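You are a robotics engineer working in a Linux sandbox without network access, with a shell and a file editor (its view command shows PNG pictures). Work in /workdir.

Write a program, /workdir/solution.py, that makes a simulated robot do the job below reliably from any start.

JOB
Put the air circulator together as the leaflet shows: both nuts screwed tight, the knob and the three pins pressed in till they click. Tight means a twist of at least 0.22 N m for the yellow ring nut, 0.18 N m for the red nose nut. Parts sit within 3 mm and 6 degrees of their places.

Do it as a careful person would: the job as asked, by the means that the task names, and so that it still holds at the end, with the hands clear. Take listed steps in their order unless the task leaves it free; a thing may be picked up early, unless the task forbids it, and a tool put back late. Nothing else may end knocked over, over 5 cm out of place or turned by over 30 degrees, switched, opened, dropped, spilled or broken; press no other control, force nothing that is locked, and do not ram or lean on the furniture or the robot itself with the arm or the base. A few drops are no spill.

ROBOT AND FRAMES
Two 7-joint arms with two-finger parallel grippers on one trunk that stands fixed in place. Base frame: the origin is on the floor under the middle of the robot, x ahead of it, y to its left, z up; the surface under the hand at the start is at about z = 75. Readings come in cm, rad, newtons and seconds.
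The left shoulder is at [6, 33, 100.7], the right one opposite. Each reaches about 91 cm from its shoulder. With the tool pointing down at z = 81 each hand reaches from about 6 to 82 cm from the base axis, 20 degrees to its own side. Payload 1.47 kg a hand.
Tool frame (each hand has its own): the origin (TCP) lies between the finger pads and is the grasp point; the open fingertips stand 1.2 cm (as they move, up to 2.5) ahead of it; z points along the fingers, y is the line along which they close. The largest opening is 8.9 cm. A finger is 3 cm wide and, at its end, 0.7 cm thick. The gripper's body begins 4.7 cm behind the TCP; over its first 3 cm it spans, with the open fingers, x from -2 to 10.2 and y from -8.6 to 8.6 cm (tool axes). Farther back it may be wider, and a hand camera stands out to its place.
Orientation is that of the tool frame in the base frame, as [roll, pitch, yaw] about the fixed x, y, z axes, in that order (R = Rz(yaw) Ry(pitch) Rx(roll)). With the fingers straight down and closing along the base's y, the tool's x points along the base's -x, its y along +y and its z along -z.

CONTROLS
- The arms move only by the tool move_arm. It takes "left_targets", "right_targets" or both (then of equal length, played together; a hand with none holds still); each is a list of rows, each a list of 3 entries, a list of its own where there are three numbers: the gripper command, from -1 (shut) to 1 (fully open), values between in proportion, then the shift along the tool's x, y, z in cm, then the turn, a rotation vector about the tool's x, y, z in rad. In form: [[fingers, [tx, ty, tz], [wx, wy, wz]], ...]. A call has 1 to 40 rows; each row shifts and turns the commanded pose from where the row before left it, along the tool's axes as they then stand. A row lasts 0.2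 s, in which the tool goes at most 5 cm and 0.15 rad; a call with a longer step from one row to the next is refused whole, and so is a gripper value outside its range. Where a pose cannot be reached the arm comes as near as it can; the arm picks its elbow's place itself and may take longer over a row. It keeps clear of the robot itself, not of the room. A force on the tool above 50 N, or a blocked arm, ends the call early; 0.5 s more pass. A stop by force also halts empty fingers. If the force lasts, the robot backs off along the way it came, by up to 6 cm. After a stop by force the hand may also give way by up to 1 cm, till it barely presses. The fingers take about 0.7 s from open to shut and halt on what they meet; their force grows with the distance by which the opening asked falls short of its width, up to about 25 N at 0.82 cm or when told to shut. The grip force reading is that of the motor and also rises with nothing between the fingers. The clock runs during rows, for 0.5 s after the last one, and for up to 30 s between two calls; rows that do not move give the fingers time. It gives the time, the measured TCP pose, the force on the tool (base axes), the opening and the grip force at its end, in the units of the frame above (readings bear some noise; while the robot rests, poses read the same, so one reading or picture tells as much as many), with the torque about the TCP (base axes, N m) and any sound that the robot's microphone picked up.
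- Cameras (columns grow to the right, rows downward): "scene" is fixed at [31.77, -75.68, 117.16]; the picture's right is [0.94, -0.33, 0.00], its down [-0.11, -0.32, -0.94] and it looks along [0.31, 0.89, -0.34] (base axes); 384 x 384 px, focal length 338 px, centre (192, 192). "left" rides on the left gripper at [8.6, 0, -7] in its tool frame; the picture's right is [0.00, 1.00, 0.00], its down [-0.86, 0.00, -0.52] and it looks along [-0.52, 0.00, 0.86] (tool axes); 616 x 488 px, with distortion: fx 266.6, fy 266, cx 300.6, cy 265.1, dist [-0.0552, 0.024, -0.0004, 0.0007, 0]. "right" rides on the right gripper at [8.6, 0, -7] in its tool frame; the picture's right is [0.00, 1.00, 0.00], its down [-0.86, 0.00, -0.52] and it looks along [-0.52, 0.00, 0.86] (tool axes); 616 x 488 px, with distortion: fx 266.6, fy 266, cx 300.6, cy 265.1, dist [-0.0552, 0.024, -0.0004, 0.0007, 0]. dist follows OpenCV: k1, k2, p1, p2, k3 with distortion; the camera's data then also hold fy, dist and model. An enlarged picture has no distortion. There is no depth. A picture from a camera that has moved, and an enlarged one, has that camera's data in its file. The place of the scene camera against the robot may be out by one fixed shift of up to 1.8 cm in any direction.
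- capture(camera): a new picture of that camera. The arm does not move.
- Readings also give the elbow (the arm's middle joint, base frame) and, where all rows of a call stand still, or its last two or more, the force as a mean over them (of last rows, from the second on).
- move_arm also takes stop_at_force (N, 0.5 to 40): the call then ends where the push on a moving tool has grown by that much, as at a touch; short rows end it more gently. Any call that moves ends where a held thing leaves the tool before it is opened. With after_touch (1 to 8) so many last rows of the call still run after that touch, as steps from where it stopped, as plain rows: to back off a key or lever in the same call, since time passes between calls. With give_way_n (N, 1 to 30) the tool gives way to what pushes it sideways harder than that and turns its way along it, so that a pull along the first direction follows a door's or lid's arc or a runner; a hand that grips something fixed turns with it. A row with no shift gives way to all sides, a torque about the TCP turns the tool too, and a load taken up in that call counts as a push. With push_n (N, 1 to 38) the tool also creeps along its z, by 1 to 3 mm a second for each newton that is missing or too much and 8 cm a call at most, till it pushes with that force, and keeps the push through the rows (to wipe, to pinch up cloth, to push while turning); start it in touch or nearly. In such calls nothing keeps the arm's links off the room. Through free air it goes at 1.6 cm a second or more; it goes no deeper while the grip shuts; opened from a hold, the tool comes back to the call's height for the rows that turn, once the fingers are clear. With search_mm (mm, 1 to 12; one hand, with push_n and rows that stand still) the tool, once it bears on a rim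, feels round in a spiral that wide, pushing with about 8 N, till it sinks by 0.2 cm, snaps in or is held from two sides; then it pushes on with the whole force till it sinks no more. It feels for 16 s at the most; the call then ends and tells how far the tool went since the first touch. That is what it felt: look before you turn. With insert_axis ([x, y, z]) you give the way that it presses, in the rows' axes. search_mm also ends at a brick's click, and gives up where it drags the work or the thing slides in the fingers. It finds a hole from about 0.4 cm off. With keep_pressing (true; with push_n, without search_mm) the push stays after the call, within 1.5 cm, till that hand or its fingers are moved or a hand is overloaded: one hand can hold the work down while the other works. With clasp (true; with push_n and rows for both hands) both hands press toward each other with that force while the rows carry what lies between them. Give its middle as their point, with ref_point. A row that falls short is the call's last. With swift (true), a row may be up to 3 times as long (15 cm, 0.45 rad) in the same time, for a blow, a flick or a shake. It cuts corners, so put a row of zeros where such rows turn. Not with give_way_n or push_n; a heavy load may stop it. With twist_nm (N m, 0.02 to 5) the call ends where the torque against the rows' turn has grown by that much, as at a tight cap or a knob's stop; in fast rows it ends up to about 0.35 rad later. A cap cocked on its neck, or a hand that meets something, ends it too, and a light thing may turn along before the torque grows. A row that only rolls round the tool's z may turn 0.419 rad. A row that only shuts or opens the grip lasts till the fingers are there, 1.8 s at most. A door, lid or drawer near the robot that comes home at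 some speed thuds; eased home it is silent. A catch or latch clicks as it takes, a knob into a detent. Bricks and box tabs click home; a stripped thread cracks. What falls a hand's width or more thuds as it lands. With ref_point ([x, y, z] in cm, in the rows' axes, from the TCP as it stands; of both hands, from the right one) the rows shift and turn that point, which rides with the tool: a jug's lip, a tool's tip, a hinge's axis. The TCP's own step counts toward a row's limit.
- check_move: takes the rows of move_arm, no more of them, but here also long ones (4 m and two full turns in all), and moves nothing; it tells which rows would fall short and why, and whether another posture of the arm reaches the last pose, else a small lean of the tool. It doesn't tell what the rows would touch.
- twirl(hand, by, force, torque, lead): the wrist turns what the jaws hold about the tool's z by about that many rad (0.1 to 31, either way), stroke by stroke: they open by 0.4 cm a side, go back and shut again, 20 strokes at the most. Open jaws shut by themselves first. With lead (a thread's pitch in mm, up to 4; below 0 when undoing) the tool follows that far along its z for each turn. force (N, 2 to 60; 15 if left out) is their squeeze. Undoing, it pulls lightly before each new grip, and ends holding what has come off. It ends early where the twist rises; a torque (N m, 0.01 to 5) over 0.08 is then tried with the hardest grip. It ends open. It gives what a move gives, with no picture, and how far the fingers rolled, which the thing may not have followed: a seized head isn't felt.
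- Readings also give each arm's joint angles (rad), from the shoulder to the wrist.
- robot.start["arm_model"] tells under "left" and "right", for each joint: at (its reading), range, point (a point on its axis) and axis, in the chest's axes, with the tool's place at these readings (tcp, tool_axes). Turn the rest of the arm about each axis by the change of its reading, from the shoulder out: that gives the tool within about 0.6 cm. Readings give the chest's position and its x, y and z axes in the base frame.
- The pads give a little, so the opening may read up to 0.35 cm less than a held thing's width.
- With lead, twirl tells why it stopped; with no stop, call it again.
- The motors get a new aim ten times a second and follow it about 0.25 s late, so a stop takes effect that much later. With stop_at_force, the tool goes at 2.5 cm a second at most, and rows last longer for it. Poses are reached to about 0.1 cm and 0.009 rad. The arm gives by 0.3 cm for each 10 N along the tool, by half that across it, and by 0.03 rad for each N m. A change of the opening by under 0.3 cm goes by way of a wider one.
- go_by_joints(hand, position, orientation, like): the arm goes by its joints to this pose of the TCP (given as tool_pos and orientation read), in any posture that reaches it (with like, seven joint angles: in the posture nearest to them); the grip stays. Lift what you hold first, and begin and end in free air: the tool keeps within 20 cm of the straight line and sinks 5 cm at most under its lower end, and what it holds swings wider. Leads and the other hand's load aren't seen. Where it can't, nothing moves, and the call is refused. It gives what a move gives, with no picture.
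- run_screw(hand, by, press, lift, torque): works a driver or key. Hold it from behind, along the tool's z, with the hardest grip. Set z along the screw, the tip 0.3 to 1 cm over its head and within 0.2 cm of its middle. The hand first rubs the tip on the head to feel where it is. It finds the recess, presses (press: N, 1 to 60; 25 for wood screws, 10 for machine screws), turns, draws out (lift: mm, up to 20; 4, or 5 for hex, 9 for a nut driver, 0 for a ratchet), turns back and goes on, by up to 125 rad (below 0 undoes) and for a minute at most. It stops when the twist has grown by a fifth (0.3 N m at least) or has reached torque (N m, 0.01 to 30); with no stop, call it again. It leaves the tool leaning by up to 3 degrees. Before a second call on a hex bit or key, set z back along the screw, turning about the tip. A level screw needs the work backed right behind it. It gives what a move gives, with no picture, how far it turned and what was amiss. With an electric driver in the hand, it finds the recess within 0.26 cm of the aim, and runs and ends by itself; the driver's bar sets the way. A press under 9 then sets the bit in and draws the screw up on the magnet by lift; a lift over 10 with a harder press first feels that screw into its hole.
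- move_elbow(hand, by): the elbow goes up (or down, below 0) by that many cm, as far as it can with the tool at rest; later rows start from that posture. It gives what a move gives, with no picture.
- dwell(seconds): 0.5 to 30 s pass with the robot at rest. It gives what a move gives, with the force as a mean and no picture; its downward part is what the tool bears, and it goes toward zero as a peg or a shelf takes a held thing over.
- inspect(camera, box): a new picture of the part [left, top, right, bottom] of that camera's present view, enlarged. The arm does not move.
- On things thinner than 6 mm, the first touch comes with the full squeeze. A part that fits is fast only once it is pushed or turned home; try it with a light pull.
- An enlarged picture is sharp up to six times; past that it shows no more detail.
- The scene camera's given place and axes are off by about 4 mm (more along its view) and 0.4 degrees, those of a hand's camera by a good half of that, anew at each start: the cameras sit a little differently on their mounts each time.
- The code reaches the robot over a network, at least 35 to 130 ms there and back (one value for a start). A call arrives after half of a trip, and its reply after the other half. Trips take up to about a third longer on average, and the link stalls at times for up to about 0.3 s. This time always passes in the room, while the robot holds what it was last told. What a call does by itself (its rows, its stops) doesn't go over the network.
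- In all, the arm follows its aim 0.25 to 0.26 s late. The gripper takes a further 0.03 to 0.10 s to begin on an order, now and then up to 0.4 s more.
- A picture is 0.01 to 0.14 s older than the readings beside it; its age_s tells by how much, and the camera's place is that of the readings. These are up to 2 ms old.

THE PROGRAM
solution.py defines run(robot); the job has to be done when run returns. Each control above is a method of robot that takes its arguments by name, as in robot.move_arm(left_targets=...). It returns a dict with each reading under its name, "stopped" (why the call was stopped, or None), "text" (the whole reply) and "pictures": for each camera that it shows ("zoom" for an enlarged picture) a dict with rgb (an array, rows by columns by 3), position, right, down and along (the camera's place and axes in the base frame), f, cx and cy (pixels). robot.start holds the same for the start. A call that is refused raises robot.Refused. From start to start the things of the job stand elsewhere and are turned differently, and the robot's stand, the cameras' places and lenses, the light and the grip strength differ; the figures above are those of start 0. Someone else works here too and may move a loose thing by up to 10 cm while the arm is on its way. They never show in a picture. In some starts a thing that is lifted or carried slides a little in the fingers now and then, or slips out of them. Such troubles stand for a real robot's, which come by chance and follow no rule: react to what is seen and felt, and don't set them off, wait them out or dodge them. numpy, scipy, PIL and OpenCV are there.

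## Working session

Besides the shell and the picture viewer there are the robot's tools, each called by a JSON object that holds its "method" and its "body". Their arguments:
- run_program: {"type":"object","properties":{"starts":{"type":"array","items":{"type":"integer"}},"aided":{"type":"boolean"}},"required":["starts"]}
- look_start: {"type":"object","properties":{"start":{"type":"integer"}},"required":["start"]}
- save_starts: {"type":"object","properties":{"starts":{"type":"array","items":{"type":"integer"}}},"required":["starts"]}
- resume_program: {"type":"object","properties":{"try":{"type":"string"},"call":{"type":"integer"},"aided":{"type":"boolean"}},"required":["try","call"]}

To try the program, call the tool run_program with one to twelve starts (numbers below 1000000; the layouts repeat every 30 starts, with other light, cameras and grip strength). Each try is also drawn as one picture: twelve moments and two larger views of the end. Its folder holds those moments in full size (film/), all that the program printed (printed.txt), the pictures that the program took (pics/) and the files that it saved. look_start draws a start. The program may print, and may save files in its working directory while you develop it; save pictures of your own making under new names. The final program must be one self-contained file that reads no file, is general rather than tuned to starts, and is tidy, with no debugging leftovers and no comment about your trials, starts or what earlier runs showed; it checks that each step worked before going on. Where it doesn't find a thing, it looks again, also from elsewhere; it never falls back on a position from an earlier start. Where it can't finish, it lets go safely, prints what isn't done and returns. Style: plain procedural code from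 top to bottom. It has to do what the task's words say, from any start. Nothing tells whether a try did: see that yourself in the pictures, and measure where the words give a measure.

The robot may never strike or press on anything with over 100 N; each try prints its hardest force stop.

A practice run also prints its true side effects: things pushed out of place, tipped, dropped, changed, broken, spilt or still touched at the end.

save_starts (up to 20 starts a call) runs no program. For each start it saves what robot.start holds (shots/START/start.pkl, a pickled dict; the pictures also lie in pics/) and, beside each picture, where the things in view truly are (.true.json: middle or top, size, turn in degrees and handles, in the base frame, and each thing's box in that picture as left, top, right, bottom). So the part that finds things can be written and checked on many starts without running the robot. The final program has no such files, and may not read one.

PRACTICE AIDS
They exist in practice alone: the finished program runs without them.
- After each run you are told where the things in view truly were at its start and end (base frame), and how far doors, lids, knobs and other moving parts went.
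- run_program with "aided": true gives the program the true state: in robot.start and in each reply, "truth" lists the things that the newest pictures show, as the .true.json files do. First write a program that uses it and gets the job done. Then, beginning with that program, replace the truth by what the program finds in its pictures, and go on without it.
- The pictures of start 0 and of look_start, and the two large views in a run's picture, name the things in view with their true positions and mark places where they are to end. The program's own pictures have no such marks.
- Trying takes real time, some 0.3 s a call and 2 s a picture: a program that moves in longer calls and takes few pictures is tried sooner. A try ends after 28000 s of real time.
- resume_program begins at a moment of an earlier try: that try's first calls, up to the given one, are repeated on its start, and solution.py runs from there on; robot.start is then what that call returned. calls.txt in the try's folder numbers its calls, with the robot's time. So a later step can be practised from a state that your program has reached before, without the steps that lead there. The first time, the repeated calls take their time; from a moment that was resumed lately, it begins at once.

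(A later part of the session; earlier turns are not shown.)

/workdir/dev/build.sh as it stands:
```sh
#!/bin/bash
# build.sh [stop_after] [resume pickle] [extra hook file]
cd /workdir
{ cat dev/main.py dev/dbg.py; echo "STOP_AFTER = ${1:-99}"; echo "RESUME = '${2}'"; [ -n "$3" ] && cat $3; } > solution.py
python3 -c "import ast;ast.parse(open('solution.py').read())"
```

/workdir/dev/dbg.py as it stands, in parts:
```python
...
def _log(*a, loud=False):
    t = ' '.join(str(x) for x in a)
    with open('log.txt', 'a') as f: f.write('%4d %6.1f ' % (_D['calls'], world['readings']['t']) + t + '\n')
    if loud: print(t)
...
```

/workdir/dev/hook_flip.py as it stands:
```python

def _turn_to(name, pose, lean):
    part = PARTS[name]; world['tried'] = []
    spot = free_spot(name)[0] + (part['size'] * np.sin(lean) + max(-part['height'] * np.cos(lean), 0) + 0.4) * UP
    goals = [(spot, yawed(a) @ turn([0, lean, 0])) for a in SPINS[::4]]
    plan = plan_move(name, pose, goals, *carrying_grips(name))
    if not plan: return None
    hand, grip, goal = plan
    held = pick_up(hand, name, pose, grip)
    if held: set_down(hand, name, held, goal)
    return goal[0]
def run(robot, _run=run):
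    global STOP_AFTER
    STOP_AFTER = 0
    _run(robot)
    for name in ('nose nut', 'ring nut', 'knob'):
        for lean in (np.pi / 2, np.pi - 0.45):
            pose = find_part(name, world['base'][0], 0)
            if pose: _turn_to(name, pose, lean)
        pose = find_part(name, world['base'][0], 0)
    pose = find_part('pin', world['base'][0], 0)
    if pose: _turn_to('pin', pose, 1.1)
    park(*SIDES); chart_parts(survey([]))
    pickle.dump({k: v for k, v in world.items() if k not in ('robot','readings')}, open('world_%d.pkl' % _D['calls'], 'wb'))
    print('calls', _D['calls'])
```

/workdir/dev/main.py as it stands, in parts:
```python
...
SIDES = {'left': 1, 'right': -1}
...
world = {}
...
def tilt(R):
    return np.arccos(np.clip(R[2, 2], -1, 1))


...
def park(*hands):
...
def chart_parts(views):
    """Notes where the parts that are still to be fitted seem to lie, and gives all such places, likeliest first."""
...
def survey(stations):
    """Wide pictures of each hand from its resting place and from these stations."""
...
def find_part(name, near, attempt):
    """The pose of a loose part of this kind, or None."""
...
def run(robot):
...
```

{"method": "resume_program", "body": {"try": "027_start14", "call": 313, "aided": true}}

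```text
start 14: the program ran to its end; ended at 2222 s after 649 calls; force stops 2, the hardest at 54 N; side effects: none; picture: runs/028_start14/film.png
truly, at the start (base frame, cm): air circulator base middle [63.6, 11.0, 83.6], turned -90.0 degrees; white rear guard middle [71.4, 41.0, 78.2], turned -90.0 degrees; blue impeller middle [54.8, 29.9, 77.4], turned -90.0 degrees; black front guard middle [71.7, -19.0, 78.6], turned -90.0 degrees; grey speed knob middle [51.5, -34.8, 75.9], turned -171.0 degrees; yellow ring nut middle [50.6, 41.9, 76.6], turned 140.0 degrees; red nose nut middle [57.1, -11.7, 76.9], turned 23.0 degrees; orange push pin middle [54.5, -29.7, 77.2], turned 143.0 degrees; orange push pin middle [47.6, 7.1, 77.2], turned 13.0 degrees; orange push pin middle [62.4, -2.6, 77.2], turned -79.0 degrees; green work board middle [63.0, 11.0, 76.0], turned -90.0 degrees
truly, at the end (base frame, cm): air circulator base middle [65.8, 8.4, 83.6], turned -70.0 degrees; white rear guard middle [68.9, 9.5, 87.2], turned -70.0 degrees; blue impeller middle [54.8, 29.9, 77.4], turned -90.0 degrees; black front guard middle [83.4, 13.5, 83.4], turned -101.0 degrees; grey speed knob middle [56.6, 5.1, 78.8], turned -14.0 degrees; yellow ring nut middle [68.0, 9.2, 85.9], turned -163.0 degrees; red nose nut middle [55.5, -11.9, 76.9], turned 15.0 degrees; orange push pin middle [59.9, -2.2, 77.2], turned 152.0 degrees; orange push pin middle [66.2, -0.8, 89.6], turned 31.0 degrees; orange push pin middle [78.1, -8.7, 76.7], turned 18.0 degrees; base tier left door middle [59.6, 58.8, 87.1], turned to 0.0 degrees (shut 0.0, open 150.0); base tier front snap bead middle [70.5, 59.2, 96.7], slid to 0.0 (shut 0.0, open 0.4); base tier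 left side panel middle [46.9, 78.8, 87.2], turned to 90.0 degrees (shut 0.0, open 90.0)
truly, parts that move: base tier left door turns from 0 (shut) to 150 (open) degrees: 0 at the start, 0 to 0 on the way, 0 at the end; base tier front snap bead slides from 0 (shut) to 4 (open) mm: 0 at the start, 0 to 0 on the way, 0 at the end; base tier left side panel turns from 0 (shut) to 90 (open) degrees: 90 at the start, 90 to 90 on the way, 90 at the end; base tier door frame turns from 0 (shut) to 90 (open) degrees: 90 at the start, 90 to 90 on the way, 90 at the end; base tier right door turns from 0 (shut) to 150 (open) degrees: 0 at the start, 0 to 0 on the way, 0 at the end
REFUSED go_by_joints refused: it found no way there; nothing moved
===== pin FAILED L+15 x26
Not fitted: pin
```

View /workdir/runs/028_start14/film.png

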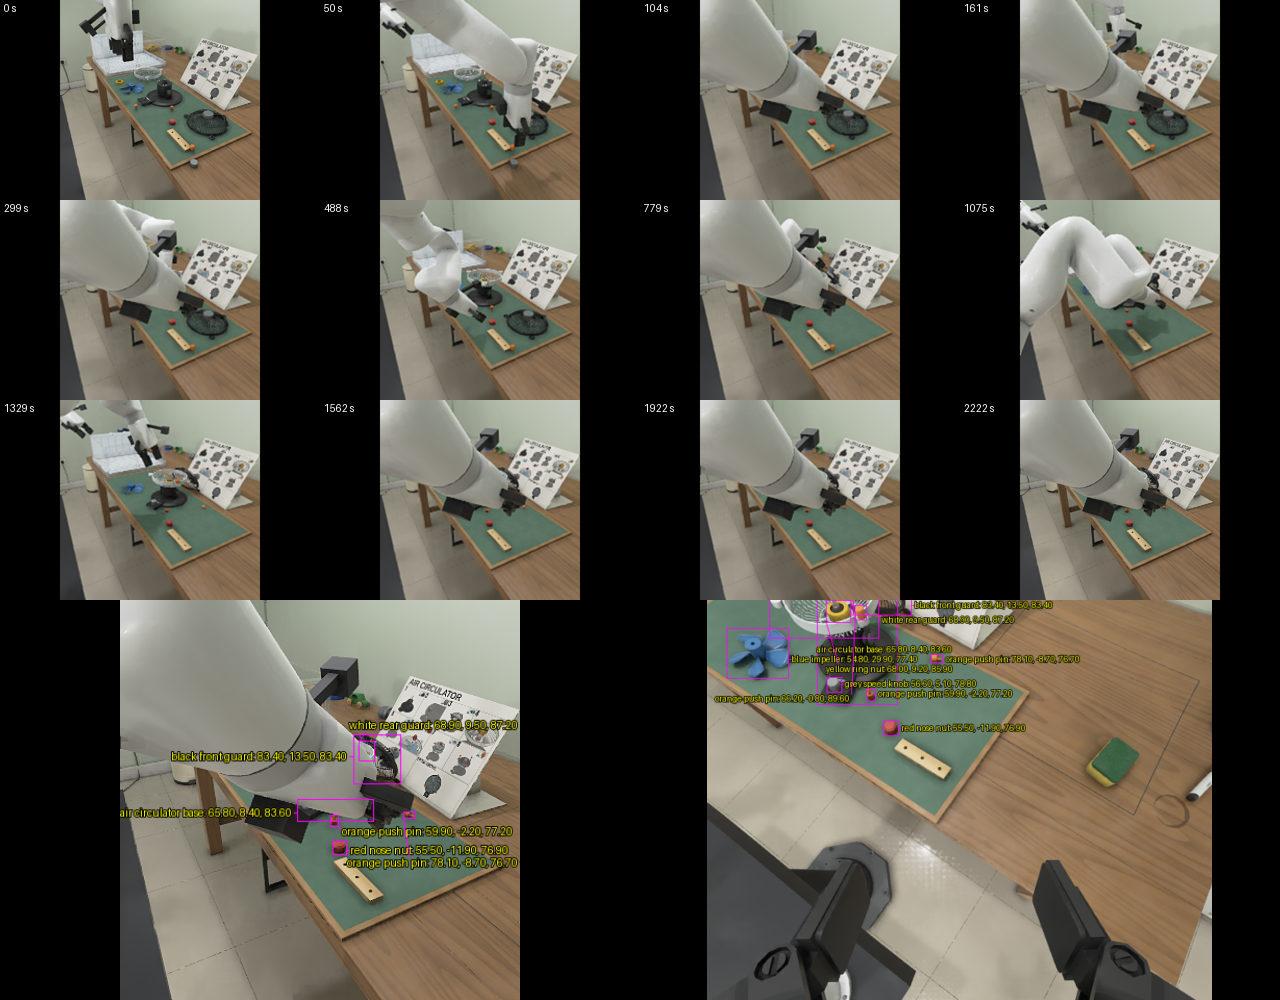

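```bash
cd /workdir; head -30 runs/028_start14/log.txt | cut -c1-220; head -5 runs/028_start14/calls.txt | cut -c1-200; diff <(cut -c1-120 runs/028_start14/calls.txt | head -313) <(cut -c1-120 runs/027_start14/calls.txt | head -313) | head -30
```

```text
 289  835.6 ===== pin 2
 289  835.6 > find_part pin [60.81  2.41 88.68] 0
 290  839.1      move_ l 14  [ 36.15  41.82 107.94] F [0.  0.1 0.6] w 8.84 J-0.2,-1.0,-0.4,2.7,0.4,1.0,-1.2 
 291  839.8      move_ r 1  [ 35.92 -42.02 108.  ] F [ 0.  -0.1 -0.6] w 8.82 J0.3,-1.3,-0.7,2.7,-0.2,1.0,-0.8 
 293  839.8   chart pin:48/7=0.85,77/-9=0.83,60/-2=0.66
 294  846.1      move_ l 23  [39.12  5.93 86.03] F [ 0.6 -0.2  0.3] w 8.84 J-0.6,-1.0,1.7,2.6,0.8,0.3,0.7 
 296  850.3      move_ l 18  [47.19  7.83 89.7 ] F [-0.2 -0.3 -0.7] w 8.84 J-1.4,-0.3,1.9,2.1,0.4,1.0,-0.5 
 297  850.3   fit#1 fit_round_part pin score 0.83 [47.48  7.01 76.17] moved [-0.12 -0.27  0.27] tilt 0.6 yaw -0.0 | err [-0.1  -0.09  0.27] yaw 103 tilt 0
 297  850.3 < find_part [47.5   7.02 75.9 ]
 297  850.3   plan pin L+0 grip [-0.81 -0.81  4.12] roll -1.3>-1.6 stretch 42>58 
 297  850.3 > pick_up left pin [47.5   7.02 75.9 ] [-0.81 -0.81  4.12]
 298  854.2      move_ l 12  [47.06  5.83 83.58] F [ 0.  -0.1 -0.2] w 3.32 J-1.7,-0.4,2.3,2.1,0.4,0.8,-1.6 
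 299  854.2   fit#2 pick_up pin score 0.63 [47.61  7.35 75.91] moved [0.11 0.33 0.01] tilt 0.0 yaw 25.2 | err [0.01 0.25 0.01] yaw 103 tilt 0
 300  855.1      move_ l 1 stop=5 [47.27  6.32 83.55] F [-0.3  0.1 -0.1] w 3.32 J-1.7,-0.4,2.2,2.1,0.4,0.8,-1.6 
 301  857.3      move_ l 8 stop=5 [47.32  6.25 80.01] F [-0.5 -0.7  0.9] w 3.32 J-1.8,-0.5,2.3,2.1,0.5,0.8,-1.7 
 302  858.3      move_ l 1  [47.32  6.25 80.01] F [ 0.4  0.1 -0.4] w 1.62 J-1.8,-0.5,2.3,2.1,0.5,0.8,-1.7 
 303  859.7      move_ l 4 stop=9 [47.28  6.33 81.47] F [ 0.2  0.  -0.7] w 1.62 J-1.7,-0.4,2.3,2.1,0.5,0.8,-1.7 
 303  859.7 < pick_up [-1.14 -0.    4.11]
 303  859.7 > insert left pin [-1.14 -0.    4.11] [60.81  2.41 88.68]
 304  862.8      move_ l 12  [60.22  1.3  95.8 ] F [-0.3 -0.7  0. ] w 1.62 J-2.1,-0.7,2.3,1.3,0.5,1.4,-1.8 
 305  862.8   fit#3 measure_in_hand pin score 0.77 [60.73  2.25 91.66] moved [-0.05 -0.06 -0.03] tilt 1.5 yaw 59.9 | err [0.15 0.28 0.06] yaw 92 tilt 2
 306  864.1      move_ l 3 stop=5 [60.25  1.43 94.33] F [-0.3  1.   0.4] w 1.62 J-2.1,-0.7,2.3,1.3,0.5,1.3,-1.8 
 307  865.9      move_ l 6 stop=3 [60.25  1.55 92.13] F [-0.6  0.1 -0.4] w 1.62 J-2.1,-0.7,2.3,1.4,0.5,1.3,-1.8 
 308  868.5      move_ l 10 stop=12 [60.27  1.57 95.89] F [-0.3 -0.5 -0.1] w 1.62 J-2.1,-0.7,2.3,1.3,0.5,1.4,-1.8 
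 309  869.3      move_ l 1  [60.19  1.4  95.79] F [ 0.7  0.2 -0.5] w 1.62 J-2.1,-0.7,2.3,1.3,0.5,1.4,-1.8 
 310  869.3   fit#4 measure_in_hand pin score 0.74 [60.7   2.39 91.64] moved [-0.02  0.   -0.  ] tilt 1.6 yaw 59.9 | err [0.12 0.22 0.04] yaw 92 tilt 2
 311  870.7      move_ l 3 stop=5 [60.32  1.46 94.31] F [ 0.5 -0.7  0.5] w 1.62 J-2.1,-0.7,2.3,1.3,0.5,1.3,-1.8 
 312  872.5      move_ l 6 stop=3 [60.28  1.4  92.1 ] F [ 0.   0.6 -0.2] w 1.62 J-2.1,-0.7,2.3,1.3,0.5,1.3,-1.8 
 313  875.1      move_ l 10 stop=12 [60.32  1.42 95.72] F [-0.1  0.1  0.6] w 1.62 J-2.1,-0.7,2.3,1.3,0.5,1.4,-1.8 
 314  875.9      move_ l 1  [60.27  1.29 95.81] F [ 0.1  0.2 -0.2] w 1.62 J-2.1,-0.7,2.3,1.3,0.5,1.4,-1.8 
1 2.5 s go_by_joints
2 4.7 s go_by_joints
3 6.3 s move_arm
4 6.3 s capture
5 8.7 s move_arm
4,313c4,313
< 4 6.3 s capture
< 5 8.7 s move_arm
< 6 8.8 s capture
< 7 11.7 s move_arm
< 8 11.7 s capture
< 9 13.3 s move_arm
< 10 13.4 s capture
< 11 15.4 s move_arm
< 12 15.5 s capture
< 13 18.9 s move_arm
< 14 18.9 s capture
< 15 33.0 s move_arm
< 16 33.0 s inspect
< 17 37.0 s move_arm
< 18 37.1 s inspect
< 19 42.8 s move_arm
< 20 42.9 s capture
< 21 43.0 s capture
< 22 50.2 s move_arm
< 23 50.3 s inspect
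< 24 54.7 s move_arm
< 25 54.8 s inspect
< 26 58.1 s move_arm
< 27 58.1 s inspect
< 28 59.0 s move_arm
< 29 61.2 s move_arm
< 30 62.0 s move_arm
< 31 63.7 s move_arm
< 32 65.0 s move_arm
```

```bash
cd /workdir; ls -l --time-style=full-iso runs/028_start14/fits | awk 'NR%12==2{print $7,$9}'; ls -ld --time-style=full-iso runs/028_start14/*; uptime; nproc; python3 -c "
import time,numpy as np
t=time.time(); a=np.random.rand(1500,1500); [a@a for _ in range(3)]; print(time.time()-t)
t=time.time(); s=0
for i in range(10**7): s+=i
print(time.time()-t)"; df -h /workdir | tail -1; du -sh runs
```

```text
12:47:33.725695217 001.pkl
12:53:03.395705805 013.pkl
13:01:36.980157489 025.pkl
13:10:05.238424334 037.pkl
13:17:50.823255886 049.pkl
13:24:29.390620283 061.pkl
13:29:50.317508548 073.pkl
-rw-r--r-- 1 agent agent   20376 1970-01-01 00:00:00.000000000 +0000 runs/028_start14/calls.txt
drwxr-xr-x 2 agent agent    4096 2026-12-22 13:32:47.966160818 +0000 runs/028_start14/film
-rw-r--r-- 1 agent agent 1187494 1970-01-01 00:00:00.000000000 +0000 runs/028_start14/film.png
drwxr-xr-x 2 agent agent    4096 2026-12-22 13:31:26.350157376 +0000 runs/028_start14/fits
-rw-r--r-- 1 agent agent   56324 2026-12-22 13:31:33.539764778 +0000 runs/028_start14/log.txt
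drwxr-xr-x 2 agent agent   20480 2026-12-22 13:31:26.189541801 +0000 runs/028_start14/pics
-rw-r--r-- 1 agent agent     109 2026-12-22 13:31:33.539764778 +0000 runs/028_start14/printed.txt
-rw-r--r-- 1 agent agent   71504 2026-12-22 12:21:32.176437291 +0000 runs/028_start14/solution.py
-rw-r--r-- 1 agent agent 3920793 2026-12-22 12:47:05.100134492 +0000 runs/028_start14/world_289.pkl
 13:33:34 up  1:23,  0 users,  load average: 0.42, 0.17, 0.05
2
0.18751788139343262
0.7934331893920898
/dev/vda        252G  4.9G   77G   6% /
3.4G	runs
```

```bash
cd /workdir; for r in runs/026_* runs/027_*; do echo $r $(ls -l --time-style=full-iso $r/fits | awk 'NR==2{a=$7} {b=$7} END{print substr(a,1,8), substr(b,1,8), NR}'); done; ls -l --time-style=full-iso runs/028_start14/pics | awk 'NR>1{print substr($7,1,8),$9}' | grep png | sort | sed -n '1,400p' | awk 'NR>100 && NR<125'
```

```text
runs/026_start10 05:25:40 06:29:40 186
runs/026_start14 05:25:43 05:26:47 4
runs/026_start15 05:25:01 05:49:32 76
runs/026_start17 05:24:59 05:48:52 71
runs/026_start19 05:25:04 05:49:12 71
runs/026_start5 05:25:39 05:49:26 68
runs/026_start9 05:25:00 05:56:03 118
runs/027_start10 06:49:03 08:19:38 157
runs/027_start14 06:48:14 08:19:04 141
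runs/027_start30 06:48:19 07:20:07 58
runs/027_start31 06:49:05 07:23:04 79
runs/027_start32 06:49:00 07:18:41 59
runs/027_start33 06:48:16 07:31:40 99
runs/027_start34 06:48:57 07:19:28 59
runs/027_start36 06:48:12 07:20:54 62
00:00:00 565_right.png
00:00:00 567_right.png
00:00:00 569_right.png
00:00:00 572_zoom.png
00:00:00 573_zoom.png
00:00:00 580_zoom.png
00:00:00 581_zoom.png
00:00:00 583_left.png
00:00:00 584_right.png
00:00:00 586_zoom.png
00:00:00 588_zoom.png
00:00:00 592_zoom.png
00:00:00 593_zoom.png
00:00:00 595_zoom.png
00:00:00 596_zoom.png
00:00:00 598_zoom.png
00:00:00 599_zoom.png
00:00:00 601_zoom.png
00:00:00 602_zoom.png
00:00:00 606_left.png
00:00:00 608_left.png
00:00:00 610_left.png
00:00:00 612_right.png
00:00:00 615_right.png
```

```bash
cd /workdir; cat > dev/hook_flip3.py <<'E'

exec(open('/workdir/dev/hook_flip.py').read().split('def run(')[0])
_gb = get_bearings
def get_bearings():
    r = _gb()
    if r and int(os.getcwd().split('start')[-1]) in (44, 45, 46):
        for lean in (np.pi / 2, np.pi, np.pi):
            pose = find_part('pin', world['base'][0], 0)
            if pose and tilt(pose[1]) < 2.8: _turn_to('pin', pose, lean)
        _log('HOOK DONE', pose and tilt(pose[1]))
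        park(*SIDES); chart_parts(survey([]))
    return r
E
dev/build.sh 99 '' dev/hook_flip3.py; cp dev/main.py dev/main_029.py
```

```text
(no output)
```

{"method": "run_program", "body": {"starts": [10,14,35,37,38,39,41,42,43,44,45,46], "aided": true}}

```text
start 10: the program ran to its end; ended at 893 s after 329 calls; force stops 0; side effects: none; picture: runs/029_start10/film.png
truly, at the start (base frame, cm): air circulator base middle [59.2, -0.5, 83.6], turned -90.0 degrees; white rear guard middle [68.0, 32.7, 78.2], turned 84.0 degrees; blue impeller middle [46.9, 19.1, 77.4], turned -171.0 degrees; black front guard middle [63.5, -38.0, 78.6], turned -164.0 degrees; grey speed knob middle [45.2, -37.6, 76.8], turned 12.0 degrees; yellow ring nut middle [47.1, 38.4, 76.6], turned -175.0 degrees; red nose nut middle [40.4, -38.2, 76.9], turned -105.0 degrees; orange push pin middle [43.6, -16.8, 77.2], turned 85.0 degrees; orange push pin middle [44.8, -28.6, 77.2], turned -23.0 degrees; orange push pin middle [40.3, -12.8, 77.2], turned 76.0 degrees; green work board middle [58.6, -0.5, 76.0], turned -90.0 degrees
truly, at the end (base frame, cm): air circulator base middle [59.2, -0.5, 83.6], turned -90.0 degrees; white rear guard middle [61.1, 0.3, 87.2], turned 30.0 degrees; blue impeller middle [61.6, -0.9, 88.6], turned 176.0 degrees; black front guard middle [62.6, -0.5, 91.8], turned -90.0 degrees; grey speed knob middle [49.4, -0.6, 78.8], turned 52.0 degrees; yellow ring nut middle [61.6, -0.5, 85.9], turned -154.0 degrees; red nose nut middle [61.6, -0.5, 91.1], turned -81.0 degrees; orange push pin middle [56.5, -9.3, 90.0], turned 140.0 degrees; orange push pin middle [71.7, -0.6, 90.0], turned -23.0 degrees; orange push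 pin middle [56.6, 8.2, 90.0], turned 65.0 degrees; base tier left snap bead middle [43.0, 66.9, 96.7], slid to 0.0 (shut 0.0, open 0.4); base tier left door middle [55.7, 46.9, 87.1], turned to 0.0 degrees (shut 0.0, open 150.0); base tier front snap bead middle [66.6, 47.2, 96.7], slid to 0.0 (shut 0.0, open 0.4); base tier left side panel middle [42.9, 66.9, 87.2], turned to 90.0 degrees (shut 0.0, open 90.0); base tier door frame middle [66.6, 47.0, 84.6], turned to 90.0 degrees (shut 0.0, open 90.0)
truly, parts that move: base tier left door turns from 0 (shut) to 150 (open) degrees: 0 at the start, 0 to 0 on the way, 0 at the end; base tier left side panel turns from 0 (shut) to 90 (open) degrees: 90 at the start, 90 to 90 on the way, 90 at the end; base tier door frame turns from 0 (shut) to 90 (open) degrees: 90 at the start, 90 to 90 on the way, 90 at the end; base tier right door turns from 0 (shut) to 150 (open) degrees: 0 at the start, 0 to 0 on the way, 0 at the end; base tier front snap bead slides from 0 (shut) to 4 (open) mm: 0 at the start, 0 to 0 on the way, 0 at the end; base tier left snap bead slides from 0 (shut) to 4 (open) mm: 0 at the start, 0 to 0 on the way, 0 at the end
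The air circulator is assembled.

start 14: the program ran to its end; ended at 923 s after 350 calls; force stops 0; side effects: none; picture: runs/029_start14/film.png
truly, at the start (base frame, cm): air circulator base middle [63.6, 11.0, 83.6], turned -90.0 degrees; white rear guard middle [71.4, 41.0, 78.2], turned -90.0 degrees; blue impeller middle [54.8, 29.9, 77.4], turned -90.0 degrees; black front guard middle [71.7, -19.0, 78.6], turned -90.0 degrees; grey speed knob middle [51.5, -34.8, 75.9], turned -171.0 degrees; yellow ring nut middle [50.6, 41.9, 76.6], turned 140.0 degrees; red nose nut middle [57.1, -11.7, 76.9], turned 23.0 degrees; orange push pin middle [54.5, -29.7, 77.2], turned 143.0 degrees; orange push pin middle [47.6, 7.1, 77.2], turned 13.0 degrees; orange push pin middle [62.4, -2.6, 77.2], turned -79.0 degrees; green work board middle [63.0, 11.0, 76.0], turned -90.0 degrees
truly, at the end (base frame, cm): air circulator base middle [63.6, 10.9, 83.6], turned -90.0 degrees; white rear guard middle [67.1, 10.9, 87.2], turned -90.0 degrees; blue impeller middle [66.4, 10.9, 88.6], turned -93.0 degrees; black front guard middle [65.5, 11.7, 91.8], turned 30.0 degrees; grey speed knob middle [53.8, 10.9, 78.8], turned -38.0 degrees; yellow ring nut middle [66.0, 10.9, 85.9], turned 145.0 degrees; red nose nut middle [66.0, 10.9, 91.1], turned 47.0 degrees; orange push pin middle [61.0, 2.1, 90.0], turned 92.0 degrees; orange push pin middle [61.0, 19.6, 90.1], turned -3.0 degrees; orange push pin middle [76.2, 10.9, 90.0], turned -117.0 degrees; base tier left door middle [59.6, 58.8, 87.1], turned to 0.0 degrees (shut 0.0, open 150.0); base tier front snap bead middle [70.5, 59.2, 96.7], slid to 0.0 (shut 0.0, open 0.4); base tier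 left side panel middle [46.9, 78.8, 87.2], turned to 90.0 degrees (shut 0.0, open 90.0)
truly, parts that move: base tier left door turns from 0 (shut) to 150 (open) degrees: 0 at the start, 0 to 0 on the way, 0 at the end; base tier front snap bead slides from 0 (shut) to 4 (open) mm: 0 at the start, 0 to 0 on the way, 0 at the end; base tier left side panel turns from 0 (shut) to 90 (open) degrees: 90 at the start, 90 to 90 on the way, 90 at the end; base tier door frame turns from 0 (shut) to 90 (open) degrees: 90 at the start, 90 to 90 on the way, 90 at the end; base tier right door turns from 0 (shut) to 150 (open) degrees: 0 at the start, 0 to 0 on the way, 0 at the end
===== front ok R+22 x2
The air circulator is assembled.

start 35: the program ran to its end; ended at 1349 s after 465 calls; force stops 0; side effects: none; picture: runs/029_start35/film.png
truly, at the start (base frame, cm): air circulator base middle [69.6, 11.0, 83.6], turned -90.0 degrees; white rear guard middle [77.5, 41.0, 78.2], turned -90.0 degrees; blue impeller middle [56.5, 32.8, 77.4], turned 68.0 degrees; black front guard middle [78.5, -29.0, 78.6], turned -45.0 degrees; grey speed knob middle [51.6, -14.9, 76.8], turned -132.0 degrees; yellow ring nut middle [57.7, 47.4, 76.6], turned 32.0 degrees; red nose nut middle [63.3, -10.1, 76.9], turned 44.0 degrees; orange push pin middle [51.7, -31.1, 77.2], turned 129.0 degrees; orange push pin middle [57.8, -31.4, 77.2], turned 64.0 degrees; orange push pin middle [49.2, -22.3, 77.2], turned -119.0 degrees; green work board middle [69.0, 11.0, 76.0], turned -90.0 degrees
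truly, at the end (base frame, cm): air circulator base middle [67.6, 11.1, 83.6], turned -90.0 degrees; white rear guard middle [71.0, 11.1, 87.2], turned -90.0 degrees; blue impeller middle [69.7, 11.2, 88.6], turned 54.0 degrees; black front guard middle [69.6, 12.0, 91.8], turned 30.0 degrees; grey speed knob middle [57.8, 11.1, 78.8], turned -136.0 degrees; yellow ring nut middle [70.0, 11.1, 85.9], turned -40.0 degrees; red nose nut middle [70.0, 11.1, 91.1], turned 46.0 degrees; orange push pin middle [73.1, 0.7, 77.2], turned 119.0 degrees; orange push pin middle [65.0, 19.8, 90.0], turned -123.0 degrees; base tier left door middle [63.6, 58.7, 87.1], turned to 0.0 degrees (shut 0.0, open 150.0); base tier front snap bead middle [74.5, 58.9, 96.7], slid to 0.0 (shut 0.0, open 0.4); base tier left side panel middle [51.0, 78.8, 87.2], turned to 90.0 degrees (shut 0.0, open 90.0)
truly, parts that move: base tier left door turns from 0 (shut) to 150 (open) degrees: 0 at the start, 0 to 0 on the way, 0 at the end; base tier front snap bead slides from 0 (shut) to 4 (open) mm: 0 at the start, 0 to 0 on the way, 0 at the end; base tier left side panel turns from 0 (shut) to 90 (open) degrees: 90 at the start, 90 to 90 on the way, 90 at the end; base tier door frame turns from 0 (shut) to 90 (open) degrees: 90 at the start, 90 to 90 on the way, 90 at the end; base tier right door turns from 0 (shut) to 150 (open) degrees: 0 at the start, 0 to 0 on the way, 0 at the end
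===== rear  ok L+0 x2
===== pin ok L+30 x2
REFUSED go_by_joints refused: it found no way there; nothing moved
===== pin FAILED L+30 x28
Not fitted: pin

start 37: the program ran to its end; ended at 935 s after 346 calls; force stops 0; side effects: none; picture: runs/029_start37/film.png
truly, at the start (base frame, cm): air circulator base middle [64.1, 6.8, 83.6], turned -90.0 degrees; white rear guard middle [72.2, 36.8, 78.2], turned -90.0 degrees; blue impeller middle [55.4, 25.9, 77.4], turned -90.0 degrees; black front guard middle [71.8, -26.9, 78.6], turned -171.0 degrees; grey speed knob middle [46.0, -25.5, 76.8], turned -167.0 degrees; yellow ring nut middle [55.0, 38.0, 76.6], turned -36.0 degrees; red nose nut middle [63.9, -8.3, 76.9], turned 62.0 degrees; orange push pin middle [49.2, 0.9, 77.2], turned 4.0 degrees; orange push pin middle [53.3, -11.7, 77.2], turned 101.0 degrees; orange push pin middle [56.9, -18.5, 77.2], turned -120.0 degrees; green work board middle [63.5, 6.8, 76.0], turned -90.0 degrees; base tier left door middle [58.6, 53.7, 87.1], turned to 0.0 degrees (shut 0.0, open 150.0)
truly, at the end (base frame, cm): air circulator base middle [64.1, 6.8, 83.6], turned -90.0 degrees; white rear guard middle [67.5, 6.8, 87.2], turned -90.0 degrees; blue impeller middle [66.5, 6.5, 88.6], turned 173.0 degrees; black front guard middle [67.5, 6.9, 91.8], turned -91.0 degrees; grey speed knob middle [54.3, 6.9, 78.8], turned -128.0 degrees; yellow ring nut middle [66.5, 6.8, 85.9], turned -142.0 degrees; red nose nut middle [66.5, 6.8, 91.1], turned 35.0 degrees; orange push pin middle [61.5, 15.6, 90.0], turned -9.0 degrees; orange push pin middle [61.4, -1.9, 90.0], turned -97.0 degrees; base tier left door middle [58.6, 53.7, 87.1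], turned to 0.0 degrees (shut 0.0, open 150.0); base tier left snap bead middle [46.2, 73.8, 96.7], slid to 0.0 (shut 0.0, open 0.4); base tier front snap bead middle [69.5, 53.9, 96.7], slid to 0.0 (shut 0.0, open 0.4); base tier left side panel middle [46.0, 73.8, 87.2], turned to 90.0 degrees (shut 0.0, open 90.0); base tier door frame middle [69.5, 53.7, 84.6], turned to 90.0 degrees (shut 0.0, open 90.0)
truly, parts that move: base tier left door turns from 0 (shut) to 150 (open) degrees: 0 at the start, 0 to 0 on the way, 0 at the end; base tier left side panel turns from 0 (shut) to 90 (open) degrees: 90 at the start, 90 to 90 on the way, 90 at the end; base tier door frame turns from 0 (shut) to 90 (open) degrees: 90 at the start, 90 to 90 on the way, 90 at the end; base tier right door turns from 0 (shut) to 150 (open) degrees: 0 at the start, 0 to 0 on the way, 0 at the end; base tier front snap bead slides from 0 (shut) to 4 (open) mm: 0 at the start, 0 to 0 on the way, 0 at the end; base tier left snap bead slides from 0 (shut) to 4 (open) mm: 0 at the start, 0 to 0 on the way, 0 at the end
===== impel ok L+0 x2
The air circulator is assembled.

start 38: the program ran to its end; ended at 1005 s after 358 calls; force stops 0; side effects: none; picture: runs/029_start38/film.png
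truly, at the start (base frame, cm): air circulator base middle [69.6, 11.0, 83.6], turned -90.0 degrees; white rear guard middle [77.5, 41.0, 78.2], turned -90.0 degrees; blue impeller middle [60.8, 30.0, 77.4], turned -90.0 degrees; black front guard middle [83.5, -23.1, 78.6], turned -81.0 degrees; grey speed knob middle [64.8, -28.1, 76.8], turned -179.0 degrees; yellow ring nut middle [57.2, 47.9, 76.6], turned 26.0 degrees; red nose nut middle [52.6, 15.3, 76.9], turned 123.0 degrees; orange push pin middle [54.0, -5.7, 77.2], turned 79.0 degrees; orange push pin middle [54.2, 3.2, 77.2], turned -170.0 degrees; orange push pin middle [65.2, -2.4, 77.2], turned 20.0 degrees; green work board middle [69.0, 11.0, 76.0], turned -90.0 degrees
truly, at the end (base frame, cm): air circulator base middle [67.3, 11.0, 83.6], turned -90.0 degrees; white rear guard middle [70.7, 11.0, 87.2], turned -90.0 degrees; blue impeller middle [70.0, 10.8, 88.6], turned -130.0 degrees; black front guard middle [70.6, 11.0, 91.8], turned -90.0 degrees; grey speed knob middle [57.5, 10.9, 78.8], turned -141.0 degrees; yellow ring nut middle [69.7, 11.0, 85.9], turned -58.0 degrees; red nose nut middle [69.7, 11.0, 91.1], turned 162.0 degrees; orange push pin middle [64.7, 19.8, 90.0], turned 46.0 degrees; orange push pin middle [64.6, 2.2, 90.1], turned 33.0 degrees; base tier left door middle [65.0, 57.6, 87.1], turned to 0.0 degrees (shut 0.0, open 150.0); base tier front snap bead middle [75.9, 57.9, 96.7], slid to 0.0 (shut 0.0, open 0.4); base tier left side panel middle [52.4, 77.7, 87.2], turned to 90.0 degrees (shut 0.0, open 90.0)
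truly, parts that move: base tier left door turns from 0 (shut) to 150 (open) degrees: 0 at the start, 0 to 0 on the way, 0 at the end; base tier front snap bead slides from 0 (shut) to 4 (open) mm: 0 at the start, 0 to 0 on the way, 0 at the end; base tier left side panel turns from 0 (shut) to 90 (open) degrees: 90 at the start, 90 to 90 on the way, 90 at the end; base tier door frame turns from 0 (shut) to 90 (open) degrees: 90 at the start, 90 to 90 on the way, 90 at the end; base tier right door turns from 0 (shut) to 150 (open) degrees: 0 at the start, 0 to 0 on the way, 0 at the end
===== impel ok L+0 x2
REFUSED go_by_joints refused: it found no way there; nothing moved
REFUSED go_by_joints refused: it found no way there; nothing moved
The air circulator is assembled.

start 39: the program ran to its end; ended at 924 s after 331 calls; force stops 1, the hardest at 50 N; side effects: none; picture: runs/029_start39/film.png
truly, at the start (base frame, cm): air circulator base middle [59.3, 15.7, 83.6], turned -90.0 degrees; white rear guard middle [67.4, 45.7, 78.2], turned -90.0 degrees; blue impeller middle [50.6, 34.8, 77.4], turned -90.0 degrees; black front guard middle [63.3, -21.2, 78.6], turned 88.0 degrees; grey speed knob middle [44.3, -5.3, 76.8], turned 99.0 degrees; yellow ring nut middle [52.2, 54.1, 76.6], turned 61.0 degrees; red nose nut middle [48.3, -26.2, 76.9], turned 123.0 degrees; orange push pin middle [44.0, -25.1, 77.2], turned -72.0 degrees; orange push pin middle [45.5, -18.2, 77.2], turned 83.0 degrees; orange push pin middle [61.9, -4.4, 77.2], turned 64.0 degrees; green work board middle [58.7, 15.7, 76.0], turned -90.0 degrees
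truly, at the end (base frame, cm): air circulator base middle [59.3, 15.7, 83.6], turned -90.0 degrees; white rear guard middle [61.3, 14.9, 87.2], turned 149.0 degrees; blue impeller middle [62.0, 15.7, 88.6], turned -101.0 degrees; black front guard middle [61.2, 14.9, 91.8], turned 149.0 degrees; grey speed knob middle [49.5, 15.8, 78.8], turned 104.0 degrees; yellow ring nut middle [61.7, 15.7, 85.9], turned 89.0 degrees; red nose nut middle [61.7, 15.7, 91.1], turned 114.0 degrees; orange push pin middle [56.6, 7.1, 90.0], turned -36.0 degrees; orange push pin middle [56.8, 24.5, 90.0], turned 19.0 degrees; orange push pin middle [71.9, 15.6, 90.1], turned 97.0 degrees; base tier left door middle [53.8, 62.8, 87.1], turned to 0.0 degrees (shut 0.0, open 150.0); base tier front snap bead middle [64.7, 63.2, 96.7], slid to 0.0 (shut 0.0, open 0.4); base tier door frame middle [64.7, 63.0, 84.6], turned to 90.0 degrees (shut 0.0, open 90.0)
truly, parts that move: base tier left door turns from 0 (shut) to 150 (open) degrees: 0 at the start, 0 to 0 on the way, 0 at the end; base tier front snap bead slides from 0 (shut) to 4 (open) mm: 0 at the start, 0 to 0 on the way, 0 at the end; base tier door frame turns from 0 (shut) to 90 (open) degrees: 90 at the start, 90 to 90 on the way, 90 at the end; base tier right door turns from 0 (shut) to 150 (open) degrees: 0 at the start, 0 to 0 on the way, 0 at the end; base tier left side panel turns from 0 (shut) to 90 (open) degrees: 90 at the start, 90 to 90 on the way, 90 at the end
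===== nose  ok R+22 x2
REFUSED go_by_joints refused: it found no way there; nothing moved
The air circulator is assembled.

start 41: the program ran to its end; ended at 1005 s after 340 calls; force stops 0; side effects: none; picture: runs/029_start41/film.png
truly, at the start (base frame, cm): air circulator base middle [69.6, 6.0, 83.6], turned -90.0 degrees; white rear guard middle [77.5, 36.0, 78.2], turned -90.0 degrees; blue impeller middle [57.6, 25.9, 77.4], turned -92.0 degrees; black front guard middle [75.5, -21.8, 78.6], turned -74.0 degrees; grey speed knob middle [54.7, -24.9, 76.8], turned 8.0 degrees; yellow ring nut middle [58.6, 44.6, 76.6], turned 164.0 degrees; red nose nut middle [50.7, -10.5, 76.9], turned 67.0 degrees; orange push pin middle [50.9, -36.1, 77.2], turned 111.0 degrees; orange push pin middle [54.4, -41.0, 76.3], turned -30.0 degrees; orange push pin middle [62.7, -38.9, 76.3], turned -39.0 degrees
truly, at the end (base frame, cm): air circulator base middle [65.6, 6.0, 83.6], turned -90.0 degrees; white rear guard middle [69.1, 5.9, 87.2], turned -90.0 degrees; blue impeller middle [68.3, 5.9, 88.6], turned -110.0 degrees; black front guard middle [69.1, 5.9, 91.8], turned -89.0 degrees; grey speed knob middle [55.8, 5.9, 78.8], turned 52.0 degrees; yellow ring nut middle [68.0, 6.0, 85.9], turned 172.0 degrees; red nose nut middle [68.0, 6.0, 91.1], turned 62.0 degrees; orange push pin middle [62.9, 14.6, 90.0], turned 110.0 degrees; orange push pin middle [63.1, -2.8, 90.0], turned 8.0 degrees; base tier left door middle [66.3, 52.9, 87.1], turned to 0.0 degrees (shut 0.0, open 150.0); base tier left side panel middle [53.7, 73.0, 87.2], turned to 90.0 degrees (shut 0.0, open 90.0); base tier front snap bead middle [77.2,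 53.1, 96.7], slid to 0.0 (shut 0.0, open 0.4)
truly, parts that move: base tier left door turns from 0 (shut) to 150 (open) degrees: 0 at the start, 0 to 0 on the way, 0 at the end; base tier left side panel turns from 0 (shut) to 90 (open) degrees: 90 at the start, 90 to 90 on the way, 90 at the end; base tier front snap bead slides from 0 (shut) to 4 (open) mm: 0 at the start, 0 to 0 on the way, 0 at the end; base tier door frame turns from 0 (shut) to 90 (open) degrees: 90 at the start, 90 to 90 on the way, 90 at the end; base tier right door turns from 0 (shut) to 150 (open) degrees: 0 at the start, 0 to 0 on the way, 0 at the end
The air circulator is assembled.

start 42: the program ran to its end; ended at 962 s after 316 calls; force stops 0; side effects: none; picture: runs/029_start42/film.png
truly, at the start (base frame, cm): air circulator base middle [69.6, 11.0, 83.6], turned -90.0 degrees; white rear guard middle [77.5, 41.0, 78.2], turned -90.0 degrees; blue impeller middle [57.5, 35.6, 77.4], turned -91.0 degrees; black front guard middle [77.3, -24.3, 78.6], turned -2.0 degrees; grey speed knob middle [50.1, 13.9, 76.8], turned 68.0 degrees; yellow ring nut middle [53.6, 52.2, 76.6], turned -10.0 degrees; red nose nut middle [55.0, -14.2, 76.9], turned 12.0 degrees; orange push pin middle [50.2, -6.0, 77.2], turned -92.0 degrees; orange push pin middle [62.5, -23.4, 77.2], turned 44.0 degrees; orange push pin middle [59.7, -41.1, 75.8], turned 172.0 degrees
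truly, at the end (base frame, cm): air circulator base middle [67.5, 11.1, 83.6], turned -90.0 degrees; white rear guard middle [70.9, 11.1, 87.2], turned -90.0 degrees; blue impeller middle [70.1, 11.0, 88.6], turned -102.0 degrees; black front guard middle [69.3, 12.0, 91.8], turned 30.0 degrees; grey speed knob middle [57.7, 11.1, 78.8], turned 52.0 degrees; yellow ring nut middle [69.9, 11.1, 85.9], turned -93.0 degrees; red nose nut middle [69.9, 11.1, 91.1], turned 27.0 degrees; orange push pin middle [64.8, 19.8, 90.0], turned -110.0 degrees; orange push pin middle [64.8, 2.3, 90.0], turned -148.0 degrees; base tier left door middle [63.2, 59.0, 87.1], turned to 0.0 degrees (shut 0.0, open 150.0); base tier front snap bead middle [74.1, 59.1, 96.7], slid to 0.0 (shut 0.0, open 0.4)
truly, parts that move: base tier left door turns from 0 (shut) to 150 (open) degrees: 0 at the start, 0 to 0 on the way, 0 at the end; base tier front snap bead slides from 0 (shut) to 4 (open) mm: 0 at the start, 0 to 0 on the way, 0 at the end; base tier door frame turns from 0 (shut) to 90 (open) degrees: 90 at the start, 90 to 90 on the way, 90 at the end; base tier left side panel turns from 0 (shut) to 90 (open) degrees: 90 at the start, 90 to 90 on the way, 90 at the end; base tier right door turns from 0 (shut) to 150 (open) degrees: 0 at the start, 0 to 0 on the way, 0 at the end
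The air circulator is assembled.

start 43: the program ran to its end; ended at 1087 s after 393 calls; force stops 0; side effects: none; picture: runs/029_start43/film.png
truly, at the start (base frame, cm): air circulator base middle [64.2, 4.5, 83.6], turned -90.0 degrees; white rear guard middle [72.2, 34.5, 78.2], turned -90.0 degrees; blue impeller middle [55.4, 23.5, 77.4], turned -90.0 degrees; black front guard middle [74.6, -33.5, 78.6], turned -32.0 degrees; grey speed knob middle [49.8, -17.6, 76.8], turned -15.0 degrees; yellow ring nut middle [46.2, 42.5, 76.6], turned 58.0 degrees; red nose nut middle [46.2, -31.0, 76.9], turned 42.0 degrees; orange push pin middle [50.0, -10.2, 77.2], turned -178.0 degrees; orange push pin middle [49.6, -37.1, 77.2], turned 150.0 degrees; orange push pin middle [46.2, -8.9, 77.2], turned -60.0 degrees; green work board middle [63.6, 4.5, 76.0], turned -90.0 degrees
truly, at the end (base frame, cm): air circulator base middle [64.2, 4.5, 83.6], turned -90.0 degrees; white rear guard middle [67.7, 4.5, 87.2], turned -89.0 degrees; blue impeller middle [66.8, 4.4, 88.6], turned -113.0 degrees; black front guard middle [67.7, 4.6, 91.8], turned -89.0 degrees; grey speed knob middle [54.4, 4.5, 78.8], turned 16.0 degrees; yellow ring nut middle [66.6, 4.5, 85.9], turned -4.0 degrees; red nose nut middle [66.6, 4.5, 91.1], turned 47.0 degrees; orange push pin middle [61.7, -4.3, 90.0], turned -180.0 degrees; orange push pin middle [61.5, 13.2, 90.0], turned -90.0 degrees; base tier left door middle [61.0, 52.8, 87.1], turned to 0.0 degrees (shut 0.0, open 150.0); base tier left snap bead middle [48.2, 72.7, 96.7], slid to 0.0 (shut 0.0, open 0.4); base tier left side panel middle [48.1, 72.7, 87.2], turned to 90.0 degrees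 (shut 0.0, open 90.0); base tier front snap bead middle [71.9, 53.3, 96.7], slid to 0.0 (shut 0.0, open 0.4); base tier door frame middle [71.9, 53.1, 84.6], turned to 90.0 degrees (shut 0.0, open 90.0)
truly, parts that move: base tier left door turns from 0 (shut) to 150 (open) degrees: 0 at the start, 0 to 0 on the way, 0 at the end; base tier left side panel turns from 0 (shut) to 90 (open) degrees: 90 at the start, 90 to 90 on the way, 90 at the end; base tier front snap bead slides from 0 (shut) to 4 (open) mm: 0 at the start, 0 to 0 on the way, 0 at the end; base tier door frame turns from 0 (shut) to 90 (open) degrees: 90 at the start, 90 to 90 on the way, 90 at the end; base tier right door turns from 0 (shut) to 150 (open) degrees: 0 at the start, 0 to 0 on the way, 0 at the end; base tier left snap bead slides from 0 (shut) to 4 (open) mm: 0 at the start, 0 to 0 on the way, 0 at the end
===== front ok R+22 x2
===== pin ok L+22 x4
The air circulator is assembled.

start 44: the program ran to its end; ended at 982 s after 361 calls; force stops 0; side effects: none; picture: runs/029_start44/film.png
truly, at the start (base frame, cm): air circulator base middle [63.6, 11.0, 83.6], turned -90.0 degrees; white rear guard middle [71.4, 41.0, 78.2], turned -90.0 degrees; blue impeller middle [54.8, 29.9, 77.4], turned -90.0 degrees; black front guard middle [71.7, -19.0, 78.6], turned -90.0 degrees; grey speed knob middle [51.5, -34.8, 75.9], turned -171.0 degrees; yellow ring nut middle [50.6, 41.9, 76.6], turned 140.0 degrees; red nose nut middle [57.1, -11.7, 76.9], turned 23.0 degrees; orange push pin middle [54.5, -29.7, 77.2], turned 143.0 degrees; orange push pin middle [47.6, 7.1, 77.2], turned 13.0 degrees; orange push pin middle [62.4, -2.6, 77.2], turned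 -79.0 degrees; green work board middle [63.0, 11.0, 76.0], turned -90.0 degrees
truly, at the end (base frame, cm): air circulator base middle [63.7, 11.0, 83.6], turned -90.0 degrees; white rear guard middle [67.2, 11.0, 87.2], turned -90.0 degrees; blue impeller middle [66.3, 10.9, 88.6], turned -105.0 degrees; black front guard middle [67.2, 11.1, 91.8], turned -90.0 degrees; grey speed knob middle [53.9, 10.9, 78.8], turned -45.0 degrees; yellow ring nut middle [66.1, 11.0, 85.9], turned 172.0 degrees; red nose nut middle [66.1, 11.0, 91.1], turned 56.0 degrees; orange push pin middle [61.1, 2.2, 90.0], turned -163.0 degrees; orange push pin middle [61.1, 19.7, 90.0], turned -14.0 degrees; orange push pin middle [76.2, 11.0, 90.0], turned -100.0 degrees; base tier left door middle [59.6, 58.8, 87.1], turned to 0.0 degrees (shut 0.0, open 150.0); base tier front snap bead middle [70.5, 59.2, 96.7], slid to 0.0 (shut 0.0, open 0.4); base tier left side panel middle [46.9, 78.8, 87.2], turned to 90.0 degrees (shut 0.0, open 90.0)
truly, parts that move: base tier left door turns from 0 (shut) to 150 (open) degrees: 0 at the start, 0 to 0 on the way, 0 at the end; base tier left side panel turns from 0 (shut) to 90 (open) degrees: 90 at the start, 90 to 90 on the way, 90 at the end; base tier door frame turns from 0 (shut) to 90 (open) degrees: 90 at the start, 90 to 90 on the way, 90 at the end; base tier right door turns from 0 (shut) to 150 (open) degrees: 0 at the start, 0 to 0 on the way, 0 at the end; base tier front snap bead slides from 0 (shut) to 4 (open) mm: 0 at the start, 0 to 0 on the way, 0 at the end
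The air circulator is assembled.

start 45: the program ran to its end; ended at 1028 s after 349 calls; force stops 0; side effects: none; picture: runs/029_start45/film.png
truly, at the start (base frame, cm): air circulator base middle [64.6, 6.0, 83.6], turned -90.0 degrees; white rear guard middle [72.5, 36.0, 78.2], turned -90.0 degrees; blue impeller middle [52.2, 29.9, 77.4], turned -98.0 degrees; black front guard middle [75.3, -31.3, 78.6], turned -102.0 degrees; grey speed knob middle [47.4, -2.6, 76.8], turned 109.0 degrees; yellow ring nut middle [46.1, 43.9, 76.6], turned -83.0 degrees; red nose nut middle [47.7, -13.9, 76.9], turned -34.0 degrees; orange push pin middle [49.4, 4.0, 77.2], turned 93.0 degrees; orange push pin middle [46.3, -25.3, 77.2], turned -84.0 degrees; orange push pin middle [50.3, -28.3, 77.2], turned 131.0 degrees; green work board middle [64.0, 6.0, 76.0], turned -90.0 degrees; base tier left door middle [63.3, 52.8, 87.1], turned to 0.0 degrees (shut 0.0, open 150.0)
truly, at the end (base frame, cm): air circulator base middle [64.6, 6.0, 83.6], turned -90.0 degrees; white rear guard middle [68.1, 6.0, 87.2], turned -90.0 degrees; blue impeller middle [67.3, 5.9, 88.6], turned -116.0 degrees; black front guard middle [68.0, 6.0, 91.8], turned -90.0 degrees; grey speed knob middle [54.8, 6.0, 78.8], turned 119.0 degrees; yellow ring nut middle [67.0, 6.0, 85.9], turned -119.0 degrees; red nose nut middle [67.0, 6.0, 91.1], turned -21.0 degrees; orange push pin middle [61.9, 14.6, 90.0], turned 44.0 degrees; orange push pin middle [62.1, -2.8, 90.0], turned -180.0 degrees; base tier left door middle [63.3, 52.8, 87.1], turned to 0.0 degrees (shut 0.0, open 150.0); base tier left snap bead middle [50.9, 72.9, 96.7], slid to 0.0 (shut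 0.0, open 0.4); base tier left side panel middle [50.7, 72.9, 87.2], turned to 90.0 degrees (shut 0.0, open 90.0); base tier front snap bead middle [74.2, 53.1, 96.7], slid to 0.0 (shut 0.0, open 0.4)
truly, parts that move: base tier left door turns from 0 (shut) to 150 (open) degrees: 0 at the start, 0 to 0 on the way, 0 at the end; base tier left side panel turns from 0 (shut) to 90 (open) degrees: 90 at the start, 90 to 90 on the way, 90 at the end; base tier front snap bead slides from 0 (shut) to 4 (open) mm: 0 at the start, 0 to 0 on the way, 0 at the end; base tier door frame turns from 0 (shut) to 90 (open) degrees: 90 at the start, 90 to 90 on the way, 90 at the end; base tier right door turns from 0 (shut) to 150 (open) degrees: 0 at the start, 0 to 0 on the way, 0 at the end; base tier left snap bead slides from 0 (shut) to 4 (open) mm: 0 at the start, 0 to 0 on the way, 0 at the end
The air circulator is assembled.

start 46: the program ran to its end; ended at 966 s after 348 calls; force stops 0; side effects: none; picture: runs/029_start46/film.png
truly, at the start (base frame, cm): air circulator base middle [64.0, -8.2, 83.6], turned -90.0 degrees; white rear guard middle [71.7, 21.8, 78.2], turned -90.0 degrees; blue impeller middle [55.1, 10.7, 77.4], turned -90.0 degrees; black front guard middle [69.7, -47.1, 78.6], turned 180.0 degrees; grey speed knob middle [44.4, -48.1, 76.8], turned 61.0 degrees; yellow ring nut middle [56.8, 24.3, 76.6], turned -75.0 degrees; red nose nut middle [50.1, -47.6, 76.9], turned 69.0 degrees; orange push pin middle [45.4, -37.5, 77.2], turned 89.0 degrees; orange push pin middle [46.9, -25.2, 77.2], turned 92.0 degrees; orange push pin middle [61.6, -23.5, 77.2], turned -57.0 degrees; green work board middle [63.4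, -8.2, 76.0], turned -90.0 degrees
truly, at the end (base frame, cm): air circulator base middle [64.0, -8.2, 83.6], turned -89.0 degrees; white rear guard middle [67.5, -8.2, 87.2], turned -89.0 degrees; blue impeller middle [66.7, -8.4, 88.6], turned -122.0 degrees; black front guard middle [67.6, -8.2, 91.8], turned -89.0 degrees; grey speed knob middle [54.2, -8.3, 78.8], turned 111.0 degrees; yellow ring nut middle [66.4, -8.2, 85.9], turned -106.0 degrees; red nose nut middle [66.4, -8.2, 91.1], turned 62.0 degrees; orange push pin middle [61.3, 0.4, 90.0], turned -175.0 degrees; orange push pin middle [61.5, -17.0, 90.0], turned -133.0 degrees; base tier left snap bead middle [47.8, 58.9, 96.7], slid to 0.0 (shut 0.0, open 0.4); base tier left side panel middle [47.6, 58.9, 87.2], turned to 90.0 degrees (shut 0.0, open 90.0); base tier left door middle [60.5, 38.9, 87.1], turned to 0.0 degrees (shut 0.0, open 150.0); base tier front snap bead middle [71.4, 39.3, 96.7], slid to 0.0 (shut 0.0, open 0.4); base tier door frame middle [71.4, 39.1, 84.6], turned to 90.0 degrees (shut 0.0, open 90.0)
truly, parts that move: base tier left side panel turns from 0 (shut) to 90 (open) degrees: 90 at the start, 90 to 90 on the way, 90 at the end; base tier left door turns from 0 (shut) to 150 (open) degrees: 0 at the start, 0 to 0 on the way, 0 at the end; base tier door frame turns from 0 (shut) to 90 (open) degrees: 90 at the start, 90 to 90 on the way, 90 at the end; base tier right door turns from 0 (shut) to 150 (open) degrees: 0 at the start, 0 to 0 on the way, 0 at the end; base tier front snap bead slides from 0 (shut) to 4 (open) mm: 0 at the start, 0 to 0 on the way, 0 at the end; base tier left snap bead slides from 0 (shut) to 4 (open) mm: 0 at the start, 0 to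 0 on the way, 0 at the end
The air circulator is assembled.
```

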